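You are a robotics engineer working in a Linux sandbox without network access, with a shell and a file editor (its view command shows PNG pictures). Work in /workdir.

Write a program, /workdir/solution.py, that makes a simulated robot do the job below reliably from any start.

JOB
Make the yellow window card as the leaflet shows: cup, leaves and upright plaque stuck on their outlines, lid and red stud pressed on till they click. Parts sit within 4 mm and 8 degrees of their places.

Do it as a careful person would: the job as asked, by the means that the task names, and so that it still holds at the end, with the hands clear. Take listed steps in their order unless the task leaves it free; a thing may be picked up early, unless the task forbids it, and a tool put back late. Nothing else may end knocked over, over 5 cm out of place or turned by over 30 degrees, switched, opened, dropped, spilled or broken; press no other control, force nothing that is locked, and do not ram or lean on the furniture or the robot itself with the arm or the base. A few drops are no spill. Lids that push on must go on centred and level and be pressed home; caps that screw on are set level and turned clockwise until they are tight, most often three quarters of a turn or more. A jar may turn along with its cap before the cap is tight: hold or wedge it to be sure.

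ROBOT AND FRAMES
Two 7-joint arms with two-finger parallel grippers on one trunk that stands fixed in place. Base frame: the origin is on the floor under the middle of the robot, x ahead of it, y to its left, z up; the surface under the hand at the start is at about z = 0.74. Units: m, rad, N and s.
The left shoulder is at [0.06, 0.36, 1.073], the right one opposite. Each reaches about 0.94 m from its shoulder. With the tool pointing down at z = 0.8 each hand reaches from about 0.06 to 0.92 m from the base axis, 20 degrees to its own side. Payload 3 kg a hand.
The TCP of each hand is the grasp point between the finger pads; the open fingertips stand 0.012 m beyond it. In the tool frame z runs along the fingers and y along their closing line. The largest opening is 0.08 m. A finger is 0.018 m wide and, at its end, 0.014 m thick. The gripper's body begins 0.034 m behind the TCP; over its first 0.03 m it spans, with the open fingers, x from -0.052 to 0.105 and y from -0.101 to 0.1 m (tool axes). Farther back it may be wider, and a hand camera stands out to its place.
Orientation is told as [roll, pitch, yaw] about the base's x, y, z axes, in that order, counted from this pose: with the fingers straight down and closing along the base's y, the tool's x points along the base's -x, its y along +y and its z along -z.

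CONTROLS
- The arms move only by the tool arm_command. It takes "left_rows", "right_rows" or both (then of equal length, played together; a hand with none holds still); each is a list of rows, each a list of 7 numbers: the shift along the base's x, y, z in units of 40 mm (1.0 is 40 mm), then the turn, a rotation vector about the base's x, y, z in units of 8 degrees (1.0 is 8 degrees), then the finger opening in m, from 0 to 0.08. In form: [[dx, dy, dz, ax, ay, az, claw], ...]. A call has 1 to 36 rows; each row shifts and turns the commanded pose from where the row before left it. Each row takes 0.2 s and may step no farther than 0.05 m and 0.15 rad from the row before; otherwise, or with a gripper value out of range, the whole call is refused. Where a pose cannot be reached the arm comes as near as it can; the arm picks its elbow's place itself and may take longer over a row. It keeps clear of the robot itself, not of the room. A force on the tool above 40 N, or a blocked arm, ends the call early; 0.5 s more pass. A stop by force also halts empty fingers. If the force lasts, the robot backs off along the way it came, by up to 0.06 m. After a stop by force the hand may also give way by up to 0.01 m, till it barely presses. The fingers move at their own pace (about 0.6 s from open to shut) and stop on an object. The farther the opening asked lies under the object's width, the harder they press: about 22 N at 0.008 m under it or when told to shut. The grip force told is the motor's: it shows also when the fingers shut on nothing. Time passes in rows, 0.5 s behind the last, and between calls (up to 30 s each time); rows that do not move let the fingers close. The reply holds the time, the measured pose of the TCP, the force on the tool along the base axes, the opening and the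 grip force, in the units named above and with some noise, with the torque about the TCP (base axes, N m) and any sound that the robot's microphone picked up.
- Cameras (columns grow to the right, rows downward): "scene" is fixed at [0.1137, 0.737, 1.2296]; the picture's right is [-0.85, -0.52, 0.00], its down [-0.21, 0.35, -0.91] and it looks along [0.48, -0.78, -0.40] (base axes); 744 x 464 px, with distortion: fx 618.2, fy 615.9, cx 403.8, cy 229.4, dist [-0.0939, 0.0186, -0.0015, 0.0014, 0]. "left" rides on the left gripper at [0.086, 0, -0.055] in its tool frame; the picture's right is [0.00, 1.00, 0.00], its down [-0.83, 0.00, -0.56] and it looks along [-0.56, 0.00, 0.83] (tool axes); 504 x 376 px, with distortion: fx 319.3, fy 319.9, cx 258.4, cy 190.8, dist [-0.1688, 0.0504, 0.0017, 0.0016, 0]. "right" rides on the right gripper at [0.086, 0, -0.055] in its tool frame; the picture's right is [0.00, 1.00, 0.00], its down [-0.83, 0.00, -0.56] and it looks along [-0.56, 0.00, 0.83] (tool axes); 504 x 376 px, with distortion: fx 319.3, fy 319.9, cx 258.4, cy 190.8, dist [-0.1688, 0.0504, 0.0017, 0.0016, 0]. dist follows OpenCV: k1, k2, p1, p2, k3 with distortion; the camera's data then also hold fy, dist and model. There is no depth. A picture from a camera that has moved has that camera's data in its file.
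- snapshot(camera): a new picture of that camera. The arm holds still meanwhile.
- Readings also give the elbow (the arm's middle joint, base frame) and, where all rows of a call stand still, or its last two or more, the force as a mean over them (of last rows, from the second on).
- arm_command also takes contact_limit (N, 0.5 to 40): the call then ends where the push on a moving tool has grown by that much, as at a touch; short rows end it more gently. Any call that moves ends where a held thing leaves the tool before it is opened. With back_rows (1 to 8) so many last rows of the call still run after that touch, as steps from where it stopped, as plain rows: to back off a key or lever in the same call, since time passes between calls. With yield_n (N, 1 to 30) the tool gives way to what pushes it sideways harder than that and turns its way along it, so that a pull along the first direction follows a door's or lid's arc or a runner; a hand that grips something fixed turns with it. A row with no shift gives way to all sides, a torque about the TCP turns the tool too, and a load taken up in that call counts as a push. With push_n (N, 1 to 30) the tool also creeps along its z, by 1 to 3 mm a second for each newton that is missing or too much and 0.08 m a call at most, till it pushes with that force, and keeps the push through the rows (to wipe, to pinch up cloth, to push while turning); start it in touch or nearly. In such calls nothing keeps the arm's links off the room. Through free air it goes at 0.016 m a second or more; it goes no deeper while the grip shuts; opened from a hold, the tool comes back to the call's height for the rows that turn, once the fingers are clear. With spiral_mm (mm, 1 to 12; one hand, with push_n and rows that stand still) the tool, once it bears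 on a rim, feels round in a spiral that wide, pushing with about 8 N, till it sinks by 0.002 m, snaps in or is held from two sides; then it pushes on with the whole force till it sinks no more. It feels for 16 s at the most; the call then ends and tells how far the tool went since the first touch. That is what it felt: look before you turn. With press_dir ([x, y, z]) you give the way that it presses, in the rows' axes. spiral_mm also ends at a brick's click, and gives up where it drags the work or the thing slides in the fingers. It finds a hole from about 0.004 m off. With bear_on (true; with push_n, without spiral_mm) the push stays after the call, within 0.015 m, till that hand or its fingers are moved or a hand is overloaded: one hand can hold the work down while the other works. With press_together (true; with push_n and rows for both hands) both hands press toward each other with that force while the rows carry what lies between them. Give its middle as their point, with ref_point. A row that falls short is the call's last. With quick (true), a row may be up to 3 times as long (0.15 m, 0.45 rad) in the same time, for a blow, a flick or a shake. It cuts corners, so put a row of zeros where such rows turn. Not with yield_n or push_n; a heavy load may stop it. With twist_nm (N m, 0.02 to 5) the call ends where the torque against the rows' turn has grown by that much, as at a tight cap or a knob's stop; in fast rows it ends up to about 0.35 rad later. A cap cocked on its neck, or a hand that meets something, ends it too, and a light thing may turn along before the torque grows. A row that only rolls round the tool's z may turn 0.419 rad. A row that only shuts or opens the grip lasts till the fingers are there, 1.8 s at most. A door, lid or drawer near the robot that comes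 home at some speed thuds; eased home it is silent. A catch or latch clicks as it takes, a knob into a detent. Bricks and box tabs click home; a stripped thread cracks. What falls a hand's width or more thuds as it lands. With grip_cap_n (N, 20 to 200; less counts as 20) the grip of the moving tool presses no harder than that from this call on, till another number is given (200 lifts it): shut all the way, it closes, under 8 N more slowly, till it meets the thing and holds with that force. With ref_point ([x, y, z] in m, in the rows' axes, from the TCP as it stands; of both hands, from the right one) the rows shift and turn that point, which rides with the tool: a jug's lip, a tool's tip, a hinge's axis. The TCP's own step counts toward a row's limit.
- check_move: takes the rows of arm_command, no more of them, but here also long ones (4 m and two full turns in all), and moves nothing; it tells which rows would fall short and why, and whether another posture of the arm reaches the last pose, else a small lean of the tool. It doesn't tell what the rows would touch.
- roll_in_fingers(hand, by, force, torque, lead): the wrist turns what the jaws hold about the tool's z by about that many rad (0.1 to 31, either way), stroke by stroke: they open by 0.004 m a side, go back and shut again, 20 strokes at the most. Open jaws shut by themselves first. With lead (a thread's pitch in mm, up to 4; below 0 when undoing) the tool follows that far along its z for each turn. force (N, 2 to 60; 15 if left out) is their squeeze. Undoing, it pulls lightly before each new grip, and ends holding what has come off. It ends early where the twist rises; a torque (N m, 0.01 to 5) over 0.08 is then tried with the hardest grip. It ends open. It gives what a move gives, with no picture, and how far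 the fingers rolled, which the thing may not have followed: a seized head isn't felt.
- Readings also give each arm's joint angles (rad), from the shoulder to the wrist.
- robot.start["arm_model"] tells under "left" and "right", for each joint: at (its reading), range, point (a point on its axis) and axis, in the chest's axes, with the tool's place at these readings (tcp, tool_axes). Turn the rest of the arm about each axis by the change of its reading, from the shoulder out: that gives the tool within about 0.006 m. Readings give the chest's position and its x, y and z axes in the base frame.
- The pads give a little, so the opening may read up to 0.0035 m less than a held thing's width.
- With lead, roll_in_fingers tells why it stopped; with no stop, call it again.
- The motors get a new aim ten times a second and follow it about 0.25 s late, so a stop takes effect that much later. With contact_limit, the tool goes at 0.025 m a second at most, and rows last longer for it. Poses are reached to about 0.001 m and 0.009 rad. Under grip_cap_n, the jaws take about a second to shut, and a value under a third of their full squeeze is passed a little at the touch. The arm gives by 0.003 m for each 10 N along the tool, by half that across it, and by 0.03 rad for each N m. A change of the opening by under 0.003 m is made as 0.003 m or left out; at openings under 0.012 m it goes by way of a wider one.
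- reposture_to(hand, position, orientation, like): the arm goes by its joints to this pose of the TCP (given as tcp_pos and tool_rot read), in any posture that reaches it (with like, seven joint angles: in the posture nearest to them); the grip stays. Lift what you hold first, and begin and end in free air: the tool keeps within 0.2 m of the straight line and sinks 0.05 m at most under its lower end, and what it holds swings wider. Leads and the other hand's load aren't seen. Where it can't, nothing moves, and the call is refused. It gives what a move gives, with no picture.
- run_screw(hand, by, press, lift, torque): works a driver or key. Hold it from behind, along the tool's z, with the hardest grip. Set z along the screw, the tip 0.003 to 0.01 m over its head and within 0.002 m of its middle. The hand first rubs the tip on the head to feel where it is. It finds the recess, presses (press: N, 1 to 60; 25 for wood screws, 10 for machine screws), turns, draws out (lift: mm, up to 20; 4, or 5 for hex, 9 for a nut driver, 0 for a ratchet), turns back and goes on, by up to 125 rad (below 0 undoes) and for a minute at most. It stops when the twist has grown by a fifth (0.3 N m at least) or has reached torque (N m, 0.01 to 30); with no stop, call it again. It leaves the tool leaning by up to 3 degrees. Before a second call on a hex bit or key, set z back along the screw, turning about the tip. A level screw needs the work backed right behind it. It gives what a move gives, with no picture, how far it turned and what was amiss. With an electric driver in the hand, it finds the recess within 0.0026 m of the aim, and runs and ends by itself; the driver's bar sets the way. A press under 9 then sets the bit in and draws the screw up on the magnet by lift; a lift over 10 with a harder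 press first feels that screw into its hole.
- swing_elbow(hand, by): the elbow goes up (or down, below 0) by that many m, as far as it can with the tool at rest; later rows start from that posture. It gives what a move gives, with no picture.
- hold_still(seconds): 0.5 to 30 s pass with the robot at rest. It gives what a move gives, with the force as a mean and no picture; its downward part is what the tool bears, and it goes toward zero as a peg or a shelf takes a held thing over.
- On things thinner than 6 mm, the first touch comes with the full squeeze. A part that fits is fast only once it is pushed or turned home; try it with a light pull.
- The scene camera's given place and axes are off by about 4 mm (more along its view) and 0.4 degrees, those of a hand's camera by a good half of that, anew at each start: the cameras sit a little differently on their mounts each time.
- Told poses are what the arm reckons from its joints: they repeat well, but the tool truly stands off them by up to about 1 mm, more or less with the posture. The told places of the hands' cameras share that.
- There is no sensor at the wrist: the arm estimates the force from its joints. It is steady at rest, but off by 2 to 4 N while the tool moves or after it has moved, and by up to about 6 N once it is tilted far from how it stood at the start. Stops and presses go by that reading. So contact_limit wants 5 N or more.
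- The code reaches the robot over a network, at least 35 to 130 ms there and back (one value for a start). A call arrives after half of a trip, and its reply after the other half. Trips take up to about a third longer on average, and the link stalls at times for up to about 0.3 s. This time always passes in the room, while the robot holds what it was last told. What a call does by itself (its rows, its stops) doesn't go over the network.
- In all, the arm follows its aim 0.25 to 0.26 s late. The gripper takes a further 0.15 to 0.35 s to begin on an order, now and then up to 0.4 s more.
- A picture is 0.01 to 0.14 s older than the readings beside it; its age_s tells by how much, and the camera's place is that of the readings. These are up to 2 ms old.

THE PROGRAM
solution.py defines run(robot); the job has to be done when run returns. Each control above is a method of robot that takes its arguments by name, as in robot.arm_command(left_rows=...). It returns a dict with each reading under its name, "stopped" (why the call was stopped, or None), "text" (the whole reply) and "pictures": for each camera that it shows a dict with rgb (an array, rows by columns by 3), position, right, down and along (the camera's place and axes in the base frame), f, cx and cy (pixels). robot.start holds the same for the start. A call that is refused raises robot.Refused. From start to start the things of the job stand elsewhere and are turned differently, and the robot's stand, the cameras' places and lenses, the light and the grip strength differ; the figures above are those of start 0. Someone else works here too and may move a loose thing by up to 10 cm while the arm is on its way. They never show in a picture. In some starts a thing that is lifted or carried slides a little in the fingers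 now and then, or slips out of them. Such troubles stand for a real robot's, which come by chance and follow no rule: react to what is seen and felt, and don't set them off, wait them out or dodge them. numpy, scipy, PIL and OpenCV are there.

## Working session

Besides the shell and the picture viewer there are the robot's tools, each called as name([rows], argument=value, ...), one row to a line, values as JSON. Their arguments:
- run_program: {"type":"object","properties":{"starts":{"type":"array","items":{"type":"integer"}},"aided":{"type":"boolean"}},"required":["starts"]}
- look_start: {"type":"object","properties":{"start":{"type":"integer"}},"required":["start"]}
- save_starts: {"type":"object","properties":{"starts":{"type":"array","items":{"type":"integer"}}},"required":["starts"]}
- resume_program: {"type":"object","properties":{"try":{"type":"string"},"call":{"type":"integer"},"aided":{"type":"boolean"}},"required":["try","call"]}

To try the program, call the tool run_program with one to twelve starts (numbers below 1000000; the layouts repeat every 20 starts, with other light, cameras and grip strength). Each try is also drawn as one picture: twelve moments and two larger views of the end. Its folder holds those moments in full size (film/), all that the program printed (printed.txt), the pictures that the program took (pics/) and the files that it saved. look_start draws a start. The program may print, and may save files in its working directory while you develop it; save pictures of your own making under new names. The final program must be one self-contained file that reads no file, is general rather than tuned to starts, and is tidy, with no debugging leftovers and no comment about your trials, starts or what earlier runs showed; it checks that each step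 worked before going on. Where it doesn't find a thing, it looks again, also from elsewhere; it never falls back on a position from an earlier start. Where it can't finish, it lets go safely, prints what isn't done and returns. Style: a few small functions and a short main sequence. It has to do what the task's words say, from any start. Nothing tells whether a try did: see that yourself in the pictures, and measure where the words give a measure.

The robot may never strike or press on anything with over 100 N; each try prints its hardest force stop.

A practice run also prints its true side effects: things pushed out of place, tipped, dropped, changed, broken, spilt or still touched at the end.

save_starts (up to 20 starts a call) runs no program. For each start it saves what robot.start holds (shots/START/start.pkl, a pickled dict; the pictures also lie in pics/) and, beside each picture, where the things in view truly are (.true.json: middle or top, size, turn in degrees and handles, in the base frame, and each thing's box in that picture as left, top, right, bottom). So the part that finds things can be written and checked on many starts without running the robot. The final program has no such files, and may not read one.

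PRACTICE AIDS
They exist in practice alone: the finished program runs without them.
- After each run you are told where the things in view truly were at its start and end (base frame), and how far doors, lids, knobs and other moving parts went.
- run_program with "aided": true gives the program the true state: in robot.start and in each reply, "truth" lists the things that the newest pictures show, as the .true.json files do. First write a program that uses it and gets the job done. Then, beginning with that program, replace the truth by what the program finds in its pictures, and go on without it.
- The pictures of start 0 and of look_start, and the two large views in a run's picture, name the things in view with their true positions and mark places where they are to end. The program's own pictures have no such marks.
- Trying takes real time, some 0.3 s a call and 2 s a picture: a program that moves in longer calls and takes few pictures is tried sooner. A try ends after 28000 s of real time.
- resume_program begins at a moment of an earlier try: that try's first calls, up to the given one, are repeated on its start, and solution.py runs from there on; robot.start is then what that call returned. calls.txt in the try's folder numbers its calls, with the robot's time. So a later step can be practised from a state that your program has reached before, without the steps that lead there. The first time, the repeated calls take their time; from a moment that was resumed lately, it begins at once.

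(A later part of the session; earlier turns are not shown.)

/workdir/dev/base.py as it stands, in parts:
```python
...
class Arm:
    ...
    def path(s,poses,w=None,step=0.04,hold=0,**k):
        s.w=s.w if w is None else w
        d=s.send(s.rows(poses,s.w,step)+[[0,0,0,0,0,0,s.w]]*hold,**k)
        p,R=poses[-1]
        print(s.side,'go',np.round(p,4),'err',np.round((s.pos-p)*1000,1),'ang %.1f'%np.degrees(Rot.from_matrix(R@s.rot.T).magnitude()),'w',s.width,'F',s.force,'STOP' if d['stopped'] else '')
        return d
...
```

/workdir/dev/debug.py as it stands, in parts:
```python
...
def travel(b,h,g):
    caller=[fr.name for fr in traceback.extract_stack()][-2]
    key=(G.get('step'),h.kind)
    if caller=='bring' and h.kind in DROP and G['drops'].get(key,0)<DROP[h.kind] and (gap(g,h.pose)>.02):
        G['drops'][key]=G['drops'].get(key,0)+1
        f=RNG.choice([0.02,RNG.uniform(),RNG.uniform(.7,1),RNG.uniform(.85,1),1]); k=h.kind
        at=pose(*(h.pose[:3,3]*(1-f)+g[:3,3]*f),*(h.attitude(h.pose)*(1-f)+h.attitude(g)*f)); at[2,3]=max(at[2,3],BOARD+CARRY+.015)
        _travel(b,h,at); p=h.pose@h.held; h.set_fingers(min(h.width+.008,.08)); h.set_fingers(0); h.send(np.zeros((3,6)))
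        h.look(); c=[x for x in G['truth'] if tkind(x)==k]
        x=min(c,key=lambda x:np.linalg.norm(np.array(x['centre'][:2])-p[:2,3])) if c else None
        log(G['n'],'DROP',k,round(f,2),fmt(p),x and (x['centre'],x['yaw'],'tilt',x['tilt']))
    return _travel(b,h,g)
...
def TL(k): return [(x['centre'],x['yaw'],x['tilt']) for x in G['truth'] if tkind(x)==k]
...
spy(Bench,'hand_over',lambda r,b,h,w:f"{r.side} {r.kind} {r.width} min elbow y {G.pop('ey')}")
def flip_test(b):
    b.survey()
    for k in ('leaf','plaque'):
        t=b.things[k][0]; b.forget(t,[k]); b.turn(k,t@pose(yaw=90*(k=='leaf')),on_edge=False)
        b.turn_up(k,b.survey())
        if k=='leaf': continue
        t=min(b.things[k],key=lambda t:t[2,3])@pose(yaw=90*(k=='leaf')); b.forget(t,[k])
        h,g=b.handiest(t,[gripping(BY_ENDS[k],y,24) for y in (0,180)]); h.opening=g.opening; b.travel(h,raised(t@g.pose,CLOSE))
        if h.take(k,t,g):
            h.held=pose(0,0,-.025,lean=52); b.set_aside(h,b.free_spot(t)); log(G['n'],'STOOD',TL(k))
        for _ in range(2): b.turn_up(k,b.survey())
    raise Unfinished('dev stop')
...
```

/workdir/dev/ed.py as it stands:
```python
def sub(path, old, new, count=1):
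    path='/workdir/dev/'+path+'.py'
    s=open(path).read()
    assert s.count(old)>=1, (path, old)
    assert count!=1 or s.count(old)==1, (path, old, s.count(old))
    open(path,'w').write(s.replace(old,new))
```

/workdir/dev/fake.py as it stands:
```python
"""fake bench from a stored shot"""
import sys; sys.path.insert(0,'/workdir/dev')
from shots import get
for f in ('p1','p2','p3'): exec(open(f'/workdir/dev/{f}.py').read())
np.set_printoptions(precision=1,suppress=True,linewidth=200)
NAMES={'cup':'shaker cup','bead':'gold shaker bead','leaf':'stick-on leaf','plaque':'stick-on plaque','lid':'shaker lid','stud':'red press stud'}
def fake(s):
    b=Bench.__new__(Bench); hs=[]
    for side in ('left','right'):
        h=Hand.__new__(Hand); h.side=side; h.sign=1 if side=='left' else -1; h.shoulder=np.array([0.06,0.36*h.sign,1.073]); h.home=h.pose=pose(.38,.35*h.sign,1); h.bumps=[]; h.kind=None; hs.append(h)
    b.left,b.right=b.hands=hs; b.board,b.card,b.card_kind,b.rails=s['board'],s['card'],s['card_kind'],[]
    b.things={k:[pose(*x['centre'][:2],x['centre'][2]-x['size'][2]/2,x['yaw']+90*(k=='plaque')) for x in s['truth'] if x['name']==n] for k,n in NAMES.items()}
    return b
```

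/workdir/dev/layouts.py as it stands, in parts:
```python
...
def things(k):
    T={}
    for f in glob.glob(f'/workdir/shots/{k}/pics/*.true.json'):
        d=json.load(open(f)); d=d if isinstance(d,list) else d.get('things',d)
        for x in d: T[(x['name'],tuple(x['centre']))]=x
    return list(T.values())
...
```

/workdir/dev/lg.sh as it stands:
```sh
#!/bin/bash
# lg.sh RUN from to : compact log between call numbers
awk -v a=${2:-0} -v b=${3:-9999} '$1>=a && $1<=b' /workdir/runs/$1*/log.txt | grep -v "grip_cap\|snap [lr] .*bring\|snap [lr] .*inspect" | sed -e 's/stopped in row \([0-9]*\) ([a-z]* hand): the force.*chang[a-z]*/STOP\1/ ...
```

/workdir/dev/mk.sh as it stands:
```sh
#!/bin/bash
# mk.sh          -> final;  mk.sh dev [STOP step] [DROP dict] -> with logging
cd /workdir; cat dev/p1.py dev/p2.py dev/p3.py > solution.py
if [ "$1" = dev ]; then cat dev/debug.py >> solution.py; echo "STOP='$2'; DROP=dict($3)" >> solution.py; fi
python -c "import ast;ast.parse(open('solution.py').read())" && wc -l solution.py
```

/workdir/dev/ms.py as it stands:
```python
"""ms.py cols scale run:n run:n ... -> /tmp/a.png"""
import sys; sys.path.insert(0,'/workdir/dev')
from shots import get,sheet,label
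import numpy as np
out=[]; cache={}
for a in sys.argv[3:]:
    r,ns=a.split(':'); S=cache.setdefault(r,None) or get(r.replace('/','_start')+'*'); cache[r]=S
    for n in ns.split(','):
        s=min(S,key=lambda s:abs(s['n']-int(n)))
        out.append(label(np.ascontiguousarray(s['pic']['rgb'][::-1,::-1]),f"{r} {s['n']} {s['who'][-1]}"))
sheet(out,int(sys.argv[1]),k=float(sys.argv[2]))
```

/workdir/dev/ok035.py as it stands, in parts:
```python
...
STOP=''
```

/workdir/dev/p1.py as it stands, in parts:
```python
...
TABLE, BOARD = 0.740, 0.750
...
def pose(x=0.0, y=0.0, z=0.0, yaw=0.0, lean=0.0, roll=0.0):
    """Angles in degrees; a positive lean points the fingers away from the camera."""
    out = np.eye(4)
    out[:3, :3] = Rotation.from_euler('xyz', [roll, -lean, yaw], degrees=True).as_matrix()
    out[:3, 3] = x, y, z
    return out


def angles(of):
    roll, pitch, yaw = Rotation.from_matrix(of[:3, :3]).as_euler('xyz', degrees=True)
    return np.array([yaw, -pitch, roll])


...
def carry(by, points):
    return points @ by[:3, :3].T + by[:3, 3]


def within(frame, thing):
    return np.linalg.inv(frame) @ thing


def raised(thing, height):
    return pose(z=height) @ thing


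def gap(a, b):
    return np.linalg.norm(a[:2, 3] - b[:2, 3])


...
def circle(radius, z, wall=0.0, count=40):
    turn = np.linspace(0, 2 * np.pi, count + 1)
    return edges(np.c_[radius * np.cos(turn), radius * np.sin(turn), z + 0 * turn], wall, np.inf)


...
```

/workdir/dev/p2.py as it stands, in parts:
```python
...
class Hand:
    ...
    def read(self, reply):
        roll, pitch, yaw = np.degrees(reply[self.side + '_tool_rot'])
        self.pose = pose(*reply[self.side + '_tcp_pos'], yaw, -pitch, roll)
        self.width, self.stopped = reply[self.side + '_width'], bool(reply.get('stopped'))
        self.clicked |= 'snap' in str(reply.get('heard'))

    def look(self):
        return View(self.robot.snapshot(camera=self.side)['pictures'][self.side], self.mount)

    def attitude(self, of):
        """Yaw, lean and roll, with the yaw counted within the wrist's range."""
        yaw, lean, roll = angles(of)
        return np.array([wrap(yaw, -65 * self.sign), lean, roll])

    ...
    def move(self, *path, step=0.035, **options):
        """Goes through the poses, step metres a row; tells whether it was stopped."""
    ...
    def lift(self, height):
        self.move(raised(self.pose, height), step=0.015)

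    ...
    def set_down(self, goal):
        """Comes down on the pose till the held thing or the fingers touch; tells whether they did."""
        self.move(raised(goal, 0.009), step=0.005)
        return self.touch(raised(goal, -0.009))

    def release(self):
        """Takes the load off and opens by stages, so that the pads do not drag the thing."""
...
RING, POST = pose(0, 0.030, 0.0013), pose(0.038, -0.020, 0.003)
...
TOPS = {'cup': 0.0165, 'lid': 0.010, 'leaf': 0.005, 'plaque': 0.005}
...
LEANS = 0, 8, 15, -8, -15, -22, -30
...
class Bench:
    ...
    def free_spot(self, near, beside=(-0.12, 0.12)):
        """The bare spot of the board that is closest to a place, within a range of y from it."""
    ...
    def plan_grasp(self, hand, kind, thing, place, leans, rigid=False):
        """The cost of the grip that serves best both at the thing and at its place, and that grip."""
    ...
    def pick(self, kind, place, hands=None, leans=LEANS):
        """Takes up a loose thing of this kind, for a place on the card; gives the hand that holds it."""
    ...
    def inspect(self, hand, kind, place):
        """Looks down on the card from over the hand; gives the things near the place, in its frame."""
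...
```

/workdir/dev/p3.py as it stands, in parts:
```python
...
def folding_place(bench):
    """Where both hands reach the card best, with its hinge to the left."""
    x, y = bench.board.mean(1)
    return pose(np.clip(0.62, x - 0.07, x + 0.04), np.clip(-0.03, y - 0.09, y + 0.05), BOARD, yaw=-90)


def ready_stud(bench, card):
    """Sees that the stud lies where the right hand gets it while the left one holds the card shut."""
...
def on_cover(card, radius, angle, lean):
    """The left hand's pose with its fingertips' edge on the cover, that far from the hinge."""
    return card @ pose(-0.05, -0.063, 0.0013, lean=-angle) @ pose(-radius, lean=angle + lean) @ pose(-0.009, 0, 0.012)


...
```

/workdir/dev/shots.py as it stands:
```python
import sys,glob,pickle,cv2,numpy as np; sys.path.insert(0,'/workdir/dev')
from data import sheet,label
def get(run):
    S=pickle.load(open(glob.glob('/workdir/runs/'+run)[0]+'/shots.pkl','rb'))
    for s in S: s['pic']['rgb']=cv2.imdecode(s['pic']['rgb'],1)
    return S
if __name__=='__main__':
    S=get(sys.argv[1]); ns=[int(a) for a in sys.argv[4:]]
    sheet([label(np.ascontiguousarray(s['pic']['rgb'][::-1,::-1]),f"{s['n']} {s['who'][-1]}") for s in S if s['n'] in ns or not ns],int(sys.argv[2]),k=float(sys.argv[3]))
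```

run_program(starts=[307,309,312], aided=true)

```text
start 307: the program ran to its end; ended at 272 s after 125 calls; force stops 0; side effects: none; picture: runs/050_start307/film.png
truly, at the start (base frame, m): yellow window card middle [0.546, 0.185, 0.755], turned -171.0 degrees; shaker cup middle [0.495, 0.318, 0.758], turned 45.0 degrees; gold shaker bead middle [0.419, 0.092, 0.754], turned -84.0 degrees; gold shaker bead middle [0.539, 0.442, 0.754], turned 131.0 degrees; gold shaker bead middle [0.671, 0.315, 0.754], turned 45.0 degrees; stick-on leaf middle [0.63, -0.135, 0.761], turned -90.0 degrees; stick-on leaf middle [0.63, -0.205, 0.761], turned -90.0 degrees; stick-on plaque middle [0.55, -0.17, 0.761], turned -90.0 degrees; shaker lid middle [0.64, 0.411, 0.755], turned 122.0 degrees; red press stud middle [0.713, -0.256, 0.745], turned -75.0 degrees; pink project board middle [0.54, 0.065, 0.749], turned -90.0 degrees; yellow window card cover middle [0.642, 0.209, 0.762], turned to 11.0 degrees (shut 180.0, open 0.0); window card leaflet middle [0.875, -0.013, 0.873], turned -94.0 degrees
truly, at the end (base frame, m): yellow window card middle [0.545, 0.185, 0.755], turned -171.0 degrees; shaker cup middle [0.495, 0.318, 0.758], turned 45.0 degrees; gold shaker bead middle [0.419, 0.092, 0.754], turned -84.0 degrees; gold shaker bead middle [0.539, 0.442, 0.754], turned 131.0 degrees; gold shaker bead middle [0.671, 0.315, 0.754], turned 45.0 degrees; stick-on leaf middle [0.55, -0.031, 0.752], turned 98.0 degrees; stick-on leaf middle [0.63, -0.205, 0.761], turned -90.0 degrees; stick-on plaque middle [0.535, 0.116, 0.754], turned -59.0 degrees; shaker lid middle [0.64, 0.411, 0.755], turned 122.0 degrees; red press stud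 middle [0.713, -0.256, 0.745], turned -75.0 degrees; yellow window card cover middle [0.642, 0.209, 0.762], turned to 11.0 degrees (shut 180.0, open 0.0); pink project board middle [0.54, 0.065, 0.749], turned -90.0 degrees; window card leaflet middle [0.875, -0.013, 0.873], turned -94.0 degrees
truly, parts that move: yellow window card cover turns from 180 (shut) to 0 (open) degrees: 11 at the start, 11 to 11 on the way, 11 at the end

    try: _run(Spy(robot))
         ~~~~^^^^^^^^^^^^
  File "solution.py", line 1091, in run
    step(bench)
    ~~~~^^^^^^^
  File "solution.py", line 1177, in w
    f(b)
    ~^^^
  File "solution.py", line 1193, in flip_test
    t=min(b.things[k],key=lambda t:t[2,3])@pose(yaw=90*(k=='leaf')); b.forget(t,[k])
      ~~~^^^^^^^^^^^^^^^^^^^^^^^^^^^^^^^^^
ValueError: min() iterable argument is empty

start 309: the program ran to its end; ended at 310 s after 156 calls; force stops 0; side effects: none; picture: runs/050_start309/film.png
truly, at the start (base frame, m): yellow window card middle [0.659, 0.021, 0.754], turned 99.0 degrees; shaker cup middle [0.688, 0.387, 0.758], turned 73.0 degrees; gold shaker bead middle [0.682, 0.163, 0.754], turned -54.0 degrees; gold shaker bead middle [0.629, 0.391, 0.754], turned 101.0 degrees; gold shaker bead middle [0.556, 0.388, 0.754], turned 138.0 degrees; stick-on leaf middle [0.68, -0.185, 0.761], turned -90.0 degrees; stick-on leaf middle [0.68, -0.255, 0.761], turned -90.0 degrees; stick-on plaque middle [0.6, -0.22, 0.761], turned -90.0 degrees; shaker lid middle [0.486, 0.168, 0.755], turned 123.0 degrees; red press stud middle [0.478, 0.072, 0.755], turned -58.0 degrees; yellow window card cover middle [0.683, -0.075, 0.76], turned to 11.0 degrees (shut 180.0, open 0.0); pink project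 board middle [0.59, 0.015, 0.749], turned -90.0 degrees
truly, at the end (base frame, m): yellow window card middle [0.659, 0.021, 0.754], turned 99.0 degrees; shaker cup middle [0.688, 0.387, 0.758], turned 73.0 degrees; gold shaker bead middle [0.682, 0.163, 0.754], turned -54.0 degrees; gold shaker bead middle [0.629, 0.391, 0.754], turned 101.0 degrees; gold shaker bead middle [0.556, 0.388, 0.754], turned 138.0 degrees; stick-on leaf middle [0.68, -0.185, 0.761], turned -90.0 degrees; stick-on leaf middle [0.485, 0.082, 0.757], turned -26.0 degrees; stick-on plaque middle [0.513, -0.01, 0.752], turned 90.0 degrees; shaker lid middle [0.486, 0.168, 0.755], turned 123.0 degrees; red press stud middle [0.478, 0.072, 0.755], turned -58.0 degrees
truly, parts that move: yellow window card cover turns from 180 (shut) to 0 (open) degrees: 11 at the start, 11 to 11 on the way, 11 at the end
Not done: cup, beads, lid, fold, stud, first leaf, second leaf, plaque (dev stop).

start 312: the program ran to its end; ended at 413 s after 194 calls; force stops 0; side effects: none; picture: runs/050_start312/film.png
truly, at the start (base frame, m): yellow window card middle [0.67, -0.135, 0.754], turned -90.0 degrees; shaker cup middle [0.616, 0.076, 0.758], turned -79.0 degrees; gold shaker bead middle [0.684, 0.087, 0.756], turned -132.0 degrees; gold shaker bead middle [0.533, 0.176, 0.754], turned -29.0 degrees; gold shaker bead middle [0.768, -0.094, 0.754], turned 36.0 degrees; stick-on leaf middle [0.73, -0.285, 0.761], turned -90.0 degrees; stick-on leaf middle [0.73, -0.355, 0.761], turned -90.0 degrees; stick-on plaque middle [0.65, -0.32, 0.761], turned -90.0 degrees; shaker lid middle [0.771, 0.075, 0.755], turned -43.0 degrees; red press stud middle [0.568, -0.082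, 0.755], turned -99.0 degrees; yellow window card cover middle [0.661, -0.036, 0.76], turned to 11.0 degrees (shut 180.0, open 0.0); pink project board middle [0.64, -0.085, 0.749], turned -90.0 degrees; window card leaflet middle [0.968, -0.074, 0.873], turned -102.0 degrees
truly, at the end (base frame, m): yellow window card middle [0.67, -0.135, 0.754], turned -90.0 degrees; shaker cup middle [0.616, 0.076, 0.758], turned -79.0 degrees; gold shaker bead middle [0.684, 0.087, 0.756], turned -132.0 degrees; gold shaker bead middle [0.533, 0.176, 0.754], turned -29.0 degrees; gold shaker bead middle [0.768, -0.094, 0.754], turned 36.0 degrees; stick-on leaf middle [0.73, -0.285, 0.761], turned -90.0 degrees; stick-on leaf middle [0.533, -0.009, 0.752], turned 89.0 degrees; stick-on plaque middle [0.544, 0.058, 0.752], turned -129.0 degrees; shaker lid middle [0.771, 0.075, 0.755], turned -43.0 degrees; red press stud middle [0.568, -0.082, 0.755], turned -99.0 degrees
truly, parts that move: yellow window card cover turns from 180 (shut) to 0 (open) degrees: 11 at the start, 11 to 11 on the way, 11 at the end
Not done: cup, beads, lid, fold, stud, first leaf, second leaf, plaque (dev stop).
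```

```bash
cd /workdir; for s in 307 309 312; do echo; grep -E "turn |hand_over|STOOD|Error|passed|left the|blocked|thud" runs/050_start$s/log.txt | cut -c1-150 ; done
```

```text
25 hand_over left leaf 0.0252 min elbow y -0.3939
35 turn leaf [628.5 -134.5 759.4][179.9 0.0 -0.0] edge False -> [([0.551, 0.03, 0.752], -91.0, 180), ([0.63, -0.205, 0.761], -90.0, 0)]
64 hand_over right leaf 0.0249 min elbow y -0.4282
74 turn leaf [551.0 30.3 750.0][178.6 -0.0 0.0] edge False -> [([0.55, -0.031, 0.752], 98.0, 0), ([0.63, -0.205, 0.761], -90.0, 0)]
89 hand_over left plaque 0.0549 min elbow y -0.3121
99 turn plaque [548.9 -169.4 758.4][0.5 0.0 -0.0] edge False -> [([0.51, 0.029, 0.752], -90.0, 180)]
117     l {} z 0.8122 w 0.0 F [0.1, -1.4, 2.1] stopped in row 9 (left hand): the held thing left the tool;  
125 hand_over left None 0.0 min elbow y -0.4251
125 turn plaque [510.5 30.0 750.0][179.9 -0.0 0.0] edge False -> [([0.535, 0.116, 0.754], -59.0, 179)]
ValueError: min() iterable argument is empty

17     r {} z 0.9204 w 0.0 F [-0.5, -1.0, 0.1] stopped in row 12 (right hand): the held thing left the tool thud
22 hand_over right None 0.0 min elbow y -0.374
22 turn leaf [678.9 -256.3 759.4][179.6 -0.0 0.0] edge False -> [([0.68, -0.185, 0.761], -90.0, 0), ([0.485, 0.082, 0.757], -23.0, 62)]
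57 hand_over left plaque 0.055 min elbow y -0.4091
67 turn plaque [599.0 -221.3 759.7][-0.2 -0.0 -0.0] edge False -> [([0.5, -0.01, 0.752], -90.0, 180)]
93 hand_over left plaque 0.0548 min elbow y -0.4952
103 turn plaque [500.4 -10.1 750.0][-180.0 -0.0 0.0] edge False -> [([0.52, 0.01, 0.752], -90.0, 0)]
117 STOOD [([0.492, -0.01, 0.758], 90.0, 90)]
142 turn plaque [493.0 -11.0 750.0][179.9 -0.0 0.0] edge True -> [([0.513, -0.01, 0.752], 90.0, 0)]

25 hand_over left leaf 0.0252 min elbow y -0.4001
35 turn leaf [730.2 -355.7 759.0][178.5 -0.0 0.0] edge False -> [([0.73, -0.285, 0.761], -90.0, 0), ([0.532, 0.05, 0.752], -91.0, 180)]
68 hand_over right leaf 0.0252 min elbow y -0.397
78 turn leaf [532.1 50.3 750.0][178.1 -0.0 0.0] edge False -> [([0.73, -0.285, 0.761], -90.0, 0), ([0.533, -0.009, 0.752], 89.0, 0)]
93 hand_over left plaque 0.0554 min elbow y -0.393
103 turn plaque [650.1 -320.0 760.0][-0.0 0.0 0.0] edge False -> [([0.532, 0.07, 0.752], -90.0, 180)]
130 hand_over right plaque 0.0547 min elbow y -0.3939
140 turn plaque [532.3 69.4 750.0][179.3 -0.0 0.0] edge False -> [([0.533, 0.07, 0.752], 90.0, 0)]
155 STOOD [([0.525, 0.067, 0.758], -70.0, 90)]
181 turn plaque [525.6 67.0 750.0][19.5 -0.0 0.0] edge True -> [([0.544, 0.058, 0.752], -129.0, 0)]
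```

```bash
cd /workdir
dev/lg.sh 042_start305 217 330 135 | grep -v "snap [lr]\|track_card" | head -40
```

```text
217 DROP stud 0.94 [604.2 -76.2 793.0][86.2 0 -0.4] ([0.604, 079, 0.758], -173.0, 'tilt', 28)
219 check_hold False None [1.0, 0.95, 0.45] [-3.7 0 -15.2][0 -12.0 0] 
221 inspect stud 0.57 [11.0 0.1 -0.1][88.5 -0.3 0.3]Terr[-0.4 -1.0 0.7] yaw-173.0 tilt28
227     r c8 z 0.7664 w 0.032 F [0.2, 0.4, 0.8]  
229 grasp True right stud [603.7 -77.6 749.9][0 0 0] grip [80. 12.  0.] 
231 check_hold True stud [0.47, 0.23, 0.2] [-2.9 0.3 -14.7][0 -13.5 0] Terr[-0.4 0.4 -1.8] yaw-161.0 tilt1
233 check_hold True stud [0.57, 0.28, 0.15] [-2.6 0.1 -14.7][0 -13.9 -0.1] Terr[0 0.6 -1.9] yaw-160.0 tilt1
235     r c6 z 0.7709 w 0.0157 F [-0.6, -0.2, 1.2] STOP7 
236     r c25 z 0.7673 w 0.0157 F [-0.3, -0.6, 3.6] STOP10 
242 inspect stud 1.0 [-1.7 -0.5 0.1][89.4 -0.2 0.3]Terr[-0.5 -1.6 -1.1] yaw-160.0
248     r c8 z 0.7662 w 0.0317 F [-0.5, -0.6, 1.7]  
250 grasp True right stud [604.2 -67.8 750.1][0 0 0] grip [90. 12.  0.] 
252 check_hold True stud [0.47, 0.47, 0.03] [-3.5 0.3 -14.9][0 -13.1 0] Terr[-0.5 4.3 -3.3] yaw-161.0 tilt1
254 check_hold True stud [0.55, 0.55, 0.07] [-3.6 0.3 -14.8][0 -14.2 0] Terr[-0.2 3.7 -3.8] yaw-161.0
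256     r c6 z 0.7694 w 0.0154 F [-0.7, -0.3, 2.6] STOP8 
257     r c25 z 0.7665 w 0.0154 F [-1.9, -1.0, 4.4] STOP10 
263 inspect stud 1.0 [8.4 1.5 0][90.7 -0.1 0.6]Terr[-0.4 -2.3 1.2] yaw-157.0 tilt1
269     r c8 z 0.7663 w 0.0323 F [-0.8, 0.9, 1.1]  
271 grasp True right stud [602.7 -77.6 750.1][0 0 0] grip [80. 12.  0.] 
273 check_hold True stud [0.23, 0.38, 0.4] [-3.7 0 -15.2][0 -12.0 0] Terr[-0.1 7.6 -1.8] yaw-145.0 tilt1
275 check_hold True stud [0.17, 0.38, 0.4] [-3.7 0 -15.2][0 -12.0 0] Terr[0.3 8.1 -1.8] yaw-145.0 tilt1
277     r c6 z 0.766 w 0.0154 F [-0.6, -0.6, 4.8]  
278     r c25 z 0.7661 w 0.0154 F [-1.5, -0.3, 4.0] STOP8 
284 inspect stud 0.53 [16.1 -0.7 -0.2][91.1 0 0.8]Terr[-0.1 -2.3 2.4] yaw-148.0 tilt24
290     r c8 z 0.7651 w 0.0326 F [0.5, 0.3, 0.7]  
292 grasp True right stud [602.8 -86.8 750.0][0 0 0] grip [80. 12.  0.] 
294 check_hold True stud [0.5, 0.53, 0.07] [-3.5 0.1 -15.4][0 -12.4 -0.1] Terr[-0.2 2.8 -3.0] yaw-139.0 tilt10
296 check_hold True stud [0.57, 0.55, 0.1] [-3.4 -0.1 -15.3][0 -11.5 -0.1] Terr[-0.2 2.2 -3.4] yaw-138.0 tilt10
298     r c6 z 0.7691 w 0.0157 F [0.4, -0.4, 1.4] STOP9 
299     r c25 z 0.7671 w 0.016 F [-0.4, 0, 3.0] STOP10 
305 inspect stud 0.97 [8.2 3.0 -0.1][91.3 0 0.7]Terr[-0.1 -3.0 1.1] yaw-138.0 tilt1
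311     r c8 z 0.7661 w 0.0317 F [-1.5, 0.7, 4.0]  
313 grasp True right stud [607.5 -74.2 750.1][0 0 0] grip [90. 12.  0.] 
315 check_hold True stud [0.47, 0.5, 0.12] [-4.6 0.4 -15.3][0 -12.0 0] Terr[-0.8 2.9 -2.4] yaw-139.0 tilt1
317 check_hold True stud [0.53, 0.5, 0.15] [-4.6 0.5 -15.1][0 -11.9 0.1] Terr[-1.0 2.4 -2.0] yaw-138.0 tilt1
319     r c6 z 0.7707 w 0.016 F [-0.5, 0.5, 1.9] STOP8 
320     r c25 z 0.7678 w 0.016 F [-1.1, -1.1, 4.6] STOP11 
326 inspect stud 0.97 [5.8 3.0 -0.1][91.2 -0.1 0.8]Terr[-0.2 -1.3 -0.5] yaw-139.0 tilt14
```

```bash
cd /workdir; dev/lg.sh 042_start300 324 416 135 | grep -v "snap [lr]\|track_card" | head -24
```

```text
324 DROP stud 0.91 [591.9 -79.0 793.9][82.5 0.3 -0.1] ([0.592, 078, 0.758], 134.0, 'tilt', 0)
326 check_hold False None [1.0, 0.88, 0.4] [-3.7 0 -15.2][0 -12.0 0] 
328 inspect stud 0.97 [7.5 -11.6 0][89.1 -0.2 0.1]Terr[-1.0 -2.1 1.5] yaw134.0
334     r c8 z 0.7826 w 0.0319 F [2.6, -0.4, 1.0] STOP3 
335 grasp False right stud [589.3 -77.5 750.1][0 0 0] grip [120.  12.   0.] 
341     r c8 z 0.7793 w 0.0319 F [2.0, -1.5, 0] STOP4 
342 grasp False right stud [589.2 -77.0 750.1][0 0 0] grip [120.  12.   0.] 
348     r c8 z 0.7777 w 0.0319 F [0.8, -0.1, 0.1] STOP4 
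349 grasp False right stud [589.7 -76.1 750.1][0 0 0] grip [120.  12.   0.] 
355     r c8 z 0.7818 w 0.0319 F [-0.2, -0.8, 0.1] STOP3 
356 grasp False right stud [588.7 -75.5 750.1][0 0 0] grip [120.  12.   0.] 
362     r c8 z 0.7814 w 0.0319 F [0.8, -2.3, 0.8] STOP4 
363 grasp False right stud [588.9 -74.8 750.1][0 0 0] grip [120.  12.   0.] 
369     r c8 z 0.778 w 0.0319 F [1.1, -1.7, -0.2] STOP4 
370 grasp False right stud [588.3 -74.5 750.1][0 0 0] grip [120.  12.   0.] 
376     r c8 z 0.7771 w 0.0319 F [1.3, -1.4, -1.1] STOP5 
377 grasp False right stud [588.5 -73.8 750.1][0 0 0] grip [120.  12.   0.] 
383     r c8 z 0.7779 w 0.0319 F [1.8, -2.5, 1.2] STOP4 
384 grasp False right stud [587.9 -73.2 750.1][0 0 0] grip [120.  12.   0.] 
390     r c8 z 0.7834 w 0.0319 F [1.0, -1.0, -0.4] STOP3 
391 grasp False right stud [587.5 -72.6 750.1][0 0 0] grip [120.  12.   0.] 
397     r c8 z 0.7781 w 0.0319 F [-0.2, -1.5, 0.4] STOP4 
398 grasp False right stud [587.4 -72.1 750.1][0 0 0] grip [120.  12.   0.] 
404     r c8 z 0.7779 w 0.0319 F [1.0, -2.4, 0.6] STOP4 
```

```bash
cd /workdir; cat > /tmp/e.py <<'EOF'
import sys; sys.path.insert(0,'dev')
from ed import sub
sub('p2','LEANS = 0, 8, 15, -8, -15, -22, -30','LEANS = 0, 8, 15, 24, -8, -15, -22, -30')
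sub('p2','''    def pick(self, kind, place, hands=None, leans=LEANS):''','''    def pick(self, kind, place, leans=LEANS):''')
sub('p2','''for h in hands or self.hands}''','''for h in self.hands if not h.busy}''')
sub('p3','''        hand = bench.pick('stud', POST, [bench.right], (12,))''','''        ready_stud(bench, folding_place(bench))
        hand = bench.pick('stud', POST, (12,))''')
EOF
python /tmp/e.py; sed -i "s/h.bumps=\[\]; h.kind=None/h.bumps=[]; h.busy=False; h.kind=None/" dev/fake.py; cat > /tmp/t2.py <<'EOF'
exec(open('/workdir/dev/fake.py').read())
S=get('042_start300'); s=min(S,key=lambda s:abs(s['n']-330)); b=fake(s)
b.left.busy=True; b.left.pose=raised(on_cover(b.card,.042,180,20),.006); b.right.pose=s['pose']
spot=b.free_spot(b.card,(-.26,-.15))
for u in (.026,.038,.05,.07):
    o=[]
    for v in (-.09,-.063,-.045,-.032,-.02,0,.05):
        t=pose(*(b.card@pose(u,v))[:2,3],BOARD); b.things['stud']=[t]
        c,g=b.plan_grasp(b.right,'stud',t,spot,LEANS); o.append(f"{c:4.0f}{angles(g.pose)[:2].round()}")
    print(u,*o)
EOF
python /tmp/t2.py
```

```text
0.026  358[50. 24.]  556[ 90. -22.]  473[-60.   8.]  323[-60. -30.]  277[-60. -30.]  139[-80. -30.]   96[130.  24.]
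0.038  308[-90. -30.]  304[-90. -30.]  259[-70. -30.]  240[-60. -30.]   39[90. 15.]   37[90. 24.]   17[100.  15.]
0.05   65[-70. -30.]  240[-80. -30.]  221[-80. -30.]   40[70. 24.]   10[80. 15.]    2[90. -0.]    2[90. -0.]
0.07    2[110.  -0.]   10[80. 15.]    6[60.  8.]    2[70. -0.]    2[80. -0.]    2[80. -0.]    2[-10.  -0.]
```

```bash
cd /workdir; cat > /tmp/e.py <<'EOF'
import sys; sys.path.insert(0,'dev')
from ed import sub
sub('p2','raised(hand.pose, 0.05), bar)','raised(hand.pose, 0.2), bar)')
sub('p2','''
                if not self.left.busy or within(self.card, thing)[0, 3] > 0.025]''',']')
sub('p2','''"""The things of this kind that are not in the cup, on another outline or behind the busy hand."""''','''"""The things of this kind that are not in the cup or on another outline than the place."""''')
sub('p2',"is in sight and reach'","is in sight'")
sub('p2','''            hand.opening = plans[hand][1].opening
''','''            if plans[hand][0] > 1000:
                break
            hand.opening = plans[hand][1].opening
''')
EOF
python /tmp/e.py; python /tmp/t2.py; cat >> /tmp/t2.py <<'EOF'
b.things['stud']=[pose(.6,-.2,BOARD)]; print(b.plan_grasp(b.right,'stud',b.things['stud'][0],b.card@POST,(12,))[0])
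EOF
python /tmp/t2.py | tail -1;  dev/lg.sh 042_start302 458 560 135 | grep -v "snap [lr]\|track_card" | head -24
```

```text
0.026 1258[50. 24.] 1456[ 90. -22.] 1373[-60.   8.] 1223[-60. -30.] 1177[-60. -30.]  460[100.  24.]  105[110.  24.]
0.038 1208[-90. -30.] 1204[-90. -30.] 1159[-70. -30.] 1140[-60. -30.]  114[90. 15.]   37[90. 24.]   17[100.  15.]
0.05  429[110.  15.] 1140[-80. -30.] 1121[-80. -30.]  115[70. 24.]   10[80. 15.]    2[90. -0.]    2[90. -0.]
0.07    2[110.  -0.]   10[80. 15.]    6[60.  8.]    2[70. -0.]    2[80. -0.]    2[80. -0.]    2[-10.  -0.]
114.62238416738448
458 DROP leaf 0.89 [657.5 -64.8 794.7][-35.2 0.4 -0.2] ([0.65, 053, 0.756], 180.0, 'tilt', 0)
460 check_hold False None [0.26, 1.0, 1.0] [0 0 -12.0][0 0 0] 
462 inspect leaf 1.0 [7.4 -6.7 -0.1][49.6 0.2 0.6]Terr[-0.5 1.0 1.7] yaw180.0
468     r c8 z 0.7754 w 0.0281 F [-1.1, -0.3, 2.6] STOP6 
469 grasp False right leaf [649.1 -52.9 756.5][-2.0 0 0] grip [ 0. -0.  0.] 
475     r c8 z 0.7757 w 0.0359 F [-0.8, -0.7, 2.9] STOP4 
476 grasp False right leaf [652.2 -54.0 757.1][-2.4 0 0] grip [90. -0.  0.] SPARE
482     r c8 z 0.7757 w 0.0281 F [0.1, -0.4, 1.1] STOP5 
483 grasp False right leaf [651.3 -52.5 755.1][-1.5 0 0] grip [ 0. -0.  0.] 
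489     r c8 z 0.7756 w 0.0281 F [-0.5, -0.3, 1.4] STOP5 
490 grasp False right leaf [651.9 -52.5 754.8][-1.5 0 0] grip [ 0. -0.  0.] 
496     r c8 z 0.7756 w 0.0281 F [-0.7, -0.9, 1.8] STOP6 
497 grasp False right leaf [651.8 -52.3 755.1][-1.5 0 0] grip [ 0. -0.  0.] 
503     r c8 z 0.7756 w 0.0281 F [-1.6, -0.1, 1.8] STOP6 
504 grasp False right leaf [652.4 -52.0 755.4][-1.7 0 0] grip [ 0. -0.  0.] 
510     r c8 z 0.7755 w 0.0281 F [-2.3, -1.1, 2.8] STOP4 
511 grasp False right leaf [653.3 -51.7 755.0][-1.5 0 0] grip [ 0. -0.  0.] 
517     r c8 z 0.7757 w 0.0281 F [-0.6, -0.3, 1.3] STOP4 
518 grasp False right leaf [653.8 -51.8 754.8][-1.4 0 0] grip [ 0. -0.  0.] 
524     r c8 z 0.7758 w 0.0281 F [-1.0, -0.2, 2.0] STOP4 
525 grasp False right leaf [654.3 -51.1 755.0][-1.6 0 0] grip [ 0. -0.  0.] 
531     r c8 z 0.7755 w 0.0281 F [-1.3, 0.5, 1.5] STOP5 
532 grasp False right leaf [654.5 -51.0 754.9][-1.5 0 0] grip [ 0. -0.  0.] 
538     r c8 z 0.7755 w 0.0281 F [0.1, 0.7, 1.8] STOP4 
```

```bash
cd /workdir; dev/lg.sh 042_start301 70 130 175 | grep  "inspect\|DROP" ; dev/lg.sh 042_start303 70 125 175 | grep  "inspect\|DROP"; python dev/ms.py 4 0.75 042/301:72,92,108,122 042/303:89,91,107,121 042/302:462,466,470
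```

```text
70 DROP bead 0.88 [589.5 -8.7 802.9][0.6 0.2 0] ([0.575, 0.003, 0.763], -27.0, 'tilt', 90)
74 inspect bead 0.62 [3.0 1.0 0][0 0 0]Terr[2.0 0.2 -3.0] yaw-27.0 tilt90
88 DROP bead 1.0 [568.8 -3.5 804.7][1.0 0.3 0.2] ([0.574, 009, 0.763], -109.0, 'tilt', 90)
92 inspect bead 0.7 [-2.0 -9.0 0][0 0 0]Terr[1.7 0.4 -2.8] yaw-109.0 tilt90 [11.0 6.0 0][0 0 0]Terr[-0.4 0 1.3] yaw-84.0
113 inspect bead 0.12 [-2.0 -9.0 0][0 0 0]Terr[1.7 -0.6 -1.9] yaw-109.0 tilt90 [11.0 6.0 0][0 0 0]Terr[-0.4 0 1.1] yaw-84.0 [-6.0 8.0 0][0 0 0]Terr[2.0 -1.1 1.0] yaw-97.0
126 DROP lid 0.9 [591.4 24.5 831.2][0.2 -1.8 0.1] ([0.594, 0.026, 0.766], -172.0, 'tilt', 21)
70 DROP bead 1.0 [584.9 87.3 804.4][2.1 0.2 -0.2] ([0.582, 0.089, 0.759], -120.0, 'tilt', 0)
74 inspect bead 0.53 [-10.0 1.0 0][0 0 0]Terr[0.9 -0.2 1.1] yaw-120.0
87 DROP bead 0.97 [599.7 98.5 804.6][2.0 0.5 -0.4] ([0.606, 0.084, 0.763], 163.0, 'tilt', 90)
91 inspect bead 0.6 [-11.0 0 0][0 0 0]Terr[0.2 -1.0 1.2] yaw-120.0 [14.0 0 0][0 0 0]Terr[1.0 0.6 -2.8] yaw163.0 tilt90
112 inspect bead 0.55 [0 -10.0 0][0 0 0]Terr[0.6 1.1 -1.9] yaw139.0 tilt45 [14.0 0 0][0 0 0]Terr[0.8 0.1 -1.9] yaw165.0 tilt90 [-10.0 -1.0 0][0 0 0]Terr[0.9 0.4 1.0] yaw-121.0
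125 DROP lid 0.92 [601.4 106.2 832.8][1.9 0 -0.1] ([0.6, 0.112, 0.766], 18.0, 'tilt', 24)
```

View /tmp/a.png

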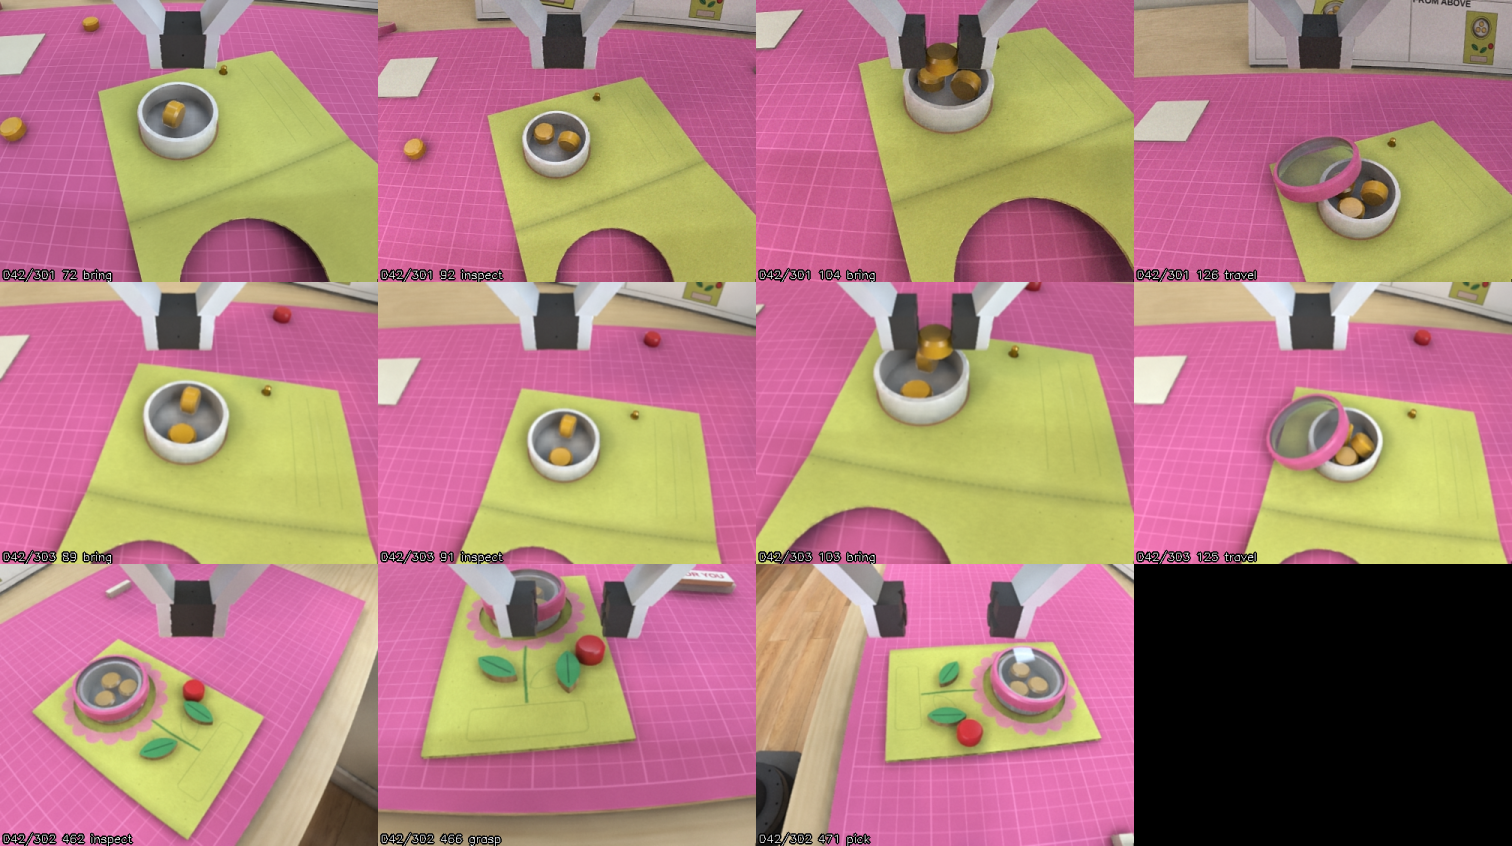

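```bash
cd /workdir; cat > /tmp/e.py <<'EOF'
import sys; sys.path.insert(0,'dev')
from ed import sub
sub('p2','''        shapes += [carry(bump, circle(6, 0)[:, 0, :3]) for hand in self.hands for bump in hand.bumps]
''','')
sub('p2','''                self.bumps += [self.pose @ pose(0, side * (grip.opening / 2 + 0.007), -0.012) for side in (-1, 1)]
''','''                self.bumps += list(carry(goal, fingertips(grip)))
''')
sub('p2','''def hand_points(grip):''','''def fingertips(grip):
    return np.array([(0, side * (grip.opening / 2 + 0.007), -0.012) for side in (-1, 1)])


def hand_points(grip):''')
sub('p2','''        """How awkward a hand pose is: out of reach, in the way of things, or turned far."""''',
'''        """How awkward a hand pose is: out of reach, in the way of things, blocked before, or turned far."""''')
sub('p2','''        yaw, lean, roll = hand.attitude(goal)
        return 5''','''        for bump in hand.bumps:
            crowding += 3000 * max(0.015 - np.linalg.norm(carry(goal, fingertips(grip)) - bump, axis=1).min(), 0)
        yaw, lean, roll = hand.attitude(goal)
        return 5''')
sub('p3','''def fill_cup(bench):''','''def level_beads(bench, hand):
    """Feels the cup's rim and wipes round just over it, which tips a bead that stands on its edge."""
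    rim = pose(*(bench.card @ raised(bench.cup, TOPS['cup'] + 0.012))[:3, 3], angles(hand.pose)[0])
    hand.opening = 0.0
    bench.travel(hand, raised(rim @ pose(0.028), 0.015))
    if hand.set_down(rim @ pose(0.028)):
        rim[2, 3] = hand.pose[2, 3] + 0.001
        hand.move(*(rim @ pose(x, y) for x, y in 0.001 * np.array(WIPE)), step=0.008)


def fill_cup(bench):''')
sub('p3','''            hand.release()
        beads = bench.inspect(hand, 'bead', floor)
''','''            hand.release()
        elif len(bench.inspect(hand, 'bead', floor)) > len(beads):
            level_beads(bench, hand)
        beads = bench.inspect(hand, 'bead', floor)
''')
sub('p3','''def level_beads''','''WIPE = (28, 0), (-6, 0), (0, 30), (0, -2), (-28, 0), (6, 0), (0, -30), (0, 2)


def level_beads''')
EOF
python /tmp/e.py; python - <<'EOF'
s=open('/workdir/dev/debug.py').read()
s=s.replace("f=RNG.choice([0.02,RNG.uniform(),RNG.uniform(.7,1),RNG.uniform(.85,1),1]); k=h.kind","f=RNG.choice([0.02,RNG.uniform(),RNG.uniform(0,.5),RNG.uniform(.7,1),1]) if STOP!='lid' else 1-RNG.uniform(0,.02)/gap(g,h.pose); k=h.kind")
s=s.replace("def flip_test","def _lb(r,b,h): h.lift(.06); h.look(); return str(TL('bead'))\nspy(None,'level_beads',_lb)\ndef flip_test")
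open('/workdir/dev/debug.py','w').write(s)
EOF
dev/mk.sh dev lid "bead=3"
```

```text
1240 solution.py
```

run_program(starts=[301,303,305,313], aided=true)

```text
start 301: the program ran to its end; ended at 752 s after 415 calls; force stops 0; side effects: none; picture: runs/051_start301/film.png
truly, at the start (base frame, m): yellow window card middle [0.586, -0.028, 0.754], turned 21.0 degrees; shaker cup middle [0.475, 0.121, 0.758], turned 178.0 degrees; gold shaker bead middle [0.57, 0.112, 0.754], turned -95.0 degrees; gold shaker bead middle [0.747, -0.053, 0.754], turned 136.0 degrees; gold shaker bead middle [0.698, 0.089, 0.754], turned -53.0 degrees; stick-on leaf middle [0.68, -0.235, 0.761], turned -90.0 degrees; stick-on leaf middle [0.68, -0.305, 0.761], turned -90.0 degrees; stick-on plaque middle [0.6, -0.27, 0.761], turned -90.0 degrees; shaker lid middle [0.755, 0.253, 0.753], turned -171.0 degrees; red press stud middle [0.745, -0.275, 0.755], turned -51.0 degrees; pink project board middle [0.59, -0.035, 0.749], turned -90.0 degrees; yellow window card cover middle [0.496, -0.071, 0.76], turned to 11.0 degrees (shut 180.0, open 0.0); window card leaflet middle [0.876, -0.094, 0.873], turned -91.0 degrees
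truly, at the end (base frame, m): yellow window card middle [0.586, -0.029, 0.754], turned 21.0 degrees; shaker cup middle [0.574, 0.0, 0.76], turned 179.0 degrees; gold shaker bead middle [0.579, 0.006, 0.759], turned -154.0 degrees; gold shaker bead middle [0.565, -0.009, 0.759], turned 137.0 degrees; gold shaker bead middle [0.551, -0.018, 0.76], turned -53.0 degrees; stick-on leaf middle [0.68, -0.235, 0.761], turned -90.0 degrees; stick-on leaf middle [0.68, -0.305, 0.761], turned -90.0 degrees; stick-on plaque middle [0.6, -0.27, 0.761], turned -90.0 degrees; shaker lid middle [0.755, 0.253, 0.753], turned -171.0 degrees; red press stud middle [0.745, -0.275, 0.755], turned -51.0 degrees; yellow window card cover middle [0.496, -0.072, 0.76], turned to 11.0 degrees (shut 180.0, open 0.0)
truly, parts that move: yellow window card cover turns from 180 (shut) to 0 (open) degrees: 11 at the start, 11 to 11 on the way, 11 at the end
Not done: beads, lid, fold, stud, first leaf, second leaf, plaque (no bead is in sight).

start 303: the program ran to its end; ended at 175 s after 117 calls; force stops 0; side effects: none; picture: runs/051_start303/film.png
truly, at the start (base frame, m): yellow window card middle [0.59, 0.058, 0.754], turned -8.0 degrees; shaker cup middle [0.537, 0.296, 0.758], turned -99.0 degrees; gold shaker bead middle [0.518, 0.381, 0.754], turned 140.0 degrees; gold shaker bead middle [0.561, 0.421, 0.754], turned -76.0 degrees; gold shaker bead middle [0.763, 0.331, 0.744], turned -125.0 degrees; stick-on leaf middle [0.68, -0.135, 0.761], turned -90.0 degrees; stick-on leaf middle [0.68, -0.205, 0.761], turned -90.0 degrees; stick-on plaque middle [0.6, -0.17, 0.761], turned -90.0 degrees; shaker lid middle [0.7, 0.364, 0.755], turned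 28.0 degrees; red press stud middle [0.722, -0.001, 0.755], turned 100.0 degrees; pink project board middle [0.59, 0.065, 0.749], turned -90.0 degrees; yellow window card cover middle [0.491, 0.063, 0.76], turned to 11.0 degrees (shut 180.0, open 0.0); window card leaflet middle [0.928, -0.016, 0.873], turned -108.0 degrees
truly, at the end (base frame, m): yellow window card middle [0.588, 0.06, 0.754], turned -8.0 degrees; shaker cup middle [0.592, 0.09, 0.76], turned -96.0 degrees; gold shaker bead middle [0.596, 0.101, 0.759], turned 140.0 degrees; gold shaker bead middle [0.581, 0.095, 0.759], turned -73.0 degrees; gold shaker bead middle [0.595, 0.084, 0.759], turned -122.0 degrees; stick-on leaf middle [0.68, -0.135, 0.761], turned -90.0 degrees; stick-on leaf middle [0.68, -0.205, 0.761], turned -90.0 degrees; stick-on plaque middle [0.6, -0.17, 0.761], turned -90.0 degrees; shaker lid middle [0.7, 0.364, 0.755], turned 28.0 degrees; red press stud middle [0.722, -0.001, 0.755], turned 100.0 degrees; yellow window card cover middle [0.488, 0.065, 0.76], turned to 10.9 degrees (shut 180.0, open 0.0); pink project board middle [0.59, 0.065, 0.749], turned -90.0 degrees
truly, parts that move: yellow window card cover turns from 180 (shut) to 0 (open) degrees: 11 at the start, 10.9 to 11 on the way, 10.9 at the end
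Not done: lid, fold, stud, first leaf, second leaf, plaque (dev stop).

start 305: the program ran to its end; ended at 176 s after 121 calls; force stops 0; side effects: none; picture: runs/051_start305/film.png
truly, at the start (base frame, m): yellow window card middle [0.713, 0.065, 0.754], turned -107.0 degrees; shaker cup middle [0.559, 0.142, 0.758], turned 95.0 degrees; gold shaker bead middle [0.676, 0.322, 0.754], turned -46.0 degrees; gold shaker bead middle [0.604, 0.231, 0.754], turned -7.0 degrees; gold shaker bead middle [0.727, 0.431, 0.754], turned 29.0 degrees; stick-on leaf middle [0.78, -0.135, 0.761], turned -90.0 degrees; stick-on leaf middle [0.78, -0.205, 0.761], turned -90.0 degrees; stick-on plaque middle [0.7, -0.17, 0.761], turned -90.0 degrees; shaker lid middle [0.755, 0.281, 0.757], turned -90.0 degrees; red press stud middle [0.785, -0.287, 0.755], turned 100.0 degrees; yellow window card cover middle [0.734, 0.163, 0.76], turned to 11.0 degrees (shut 180.0, open 0.0); pink project board middle [0.69, 0.065, 0.749], turned -90.0 degrees
truly, at the end (base frame, m): yellow window card middle [0.711, 0.065, 0.754], turned -107.0 degrees; shaker cup middle [0.74, 0.057, 0.76], turned 98.0 degrees; gold shaker bead middle [0.732, 0.048, 0.759], turned -78.0 degrees; gold shaker bead middle [0.747, 0.056, 0.759], turned -38.0 degrees; gold shaker bead middle [0.731, 0.065, 0.759], turned 31.0 degrees; stick-on leaf middle [0.78, -0.135, 0.761], turned -90.0 degrees; stick-on leaf middle [0.78, -0.205, 0.761], turned -90.0 degrees; stick-on plaque middle [0.7, -0.17, 0.761], turned -90.0 degrees; shaker lid middle [0.755, 0.281, 0.757], turned -90.0 degrees; red press stud middle [0.785, -0.287, 0.755], turned 100.0 degrees
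truly, parts that move: yellow window card cover turns from 180 (shut) to 0 (open) degrees: 11 at the start, 11 to 11 on the way, 11 at the end
Not done: lid, fold, stud, first leaf, second leaf, plaque (dev stop).

start 313: the program ran to its end; ended at 268 s after 170 calls; force stops 0; side effects: none; picture: runs/051_start313/film.png
truly, at the start (base frame, m): yellow window card middle [0.668, 0.103, 0.754], turned 100.0 degrees; shaker cup middle [0.649, 0.382, 0.758], turned 176.0 degrees; gold shaker bead middle [0.535, 0.147, 0.754], turned -14.0 degrees; gold shaker bead middle [0.751, 0.232, 0.754], turned -85.0 degrees; gold shaker bead middle [0.508, 0.274, 0.754], turned 2.0 degrees; stick-on leaf middle [0.73, -0.185, 0.761], turned -90.0 degrees; stick-on leaf middle [0.73, -0.255, 0.761], turned -90.0 degrees; stick-on plaque middle [0.65, -0.22, 0.761], turned -90.0 degrees; shaker lid middle [0.548, 0.339, 0.755], turned -166.0 degrees; red press stud middle [0.629, -0.098, 0.755], turned -156.0 degrees; pink project board middle [0.64, 0.015, 0.749], turned -90.0 degrees; yellow window card cover middle [0.694, 0.007, 0.76], turned to 11.0 degrees (shut 180.0, open 0.0)
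truly, at the end (base frame, m): yellow window card middle [0.668, 0.102, 0.754], turned 100.0 degrees; shaker cup middle [0.639, 0.098, 0.76], turned 177.0 degrees; gold shaker bead middle [0.618, 0.098, 0.772], turned -14.0 degrees; gold shaker bead middle [0.643, 0.094, 0.759], turned -85.0 degrees; gold shaker bead middle [0.629, 0.103, 0.759], turned 4.0 degrees; stick-on leaf middle [0.73, -0.185, 0.761], turned -90.0 degrees; stick-on leaf middle [0.73, -0.255, 0.761], turned -90.0 degrees; stick-on plaque middle [0.65, -0.22, 0.761], turned -90.0 degrees; shaker lid middle [0.548, 0.339, 0.755], turned -166.0 degrees; red press stud middle [0.629, -0.098, 0.755], turned -156.0 degrees
truly, parts that move: yellow window card cover turns from 180 (shut) to 0 (open) degrees: 11 at the start, 10.9 to 11 on the way, 11 at the end
Not done: beads, lid, fold, stud, first leaf, second leaf, plaque (no bead is in sight).
```

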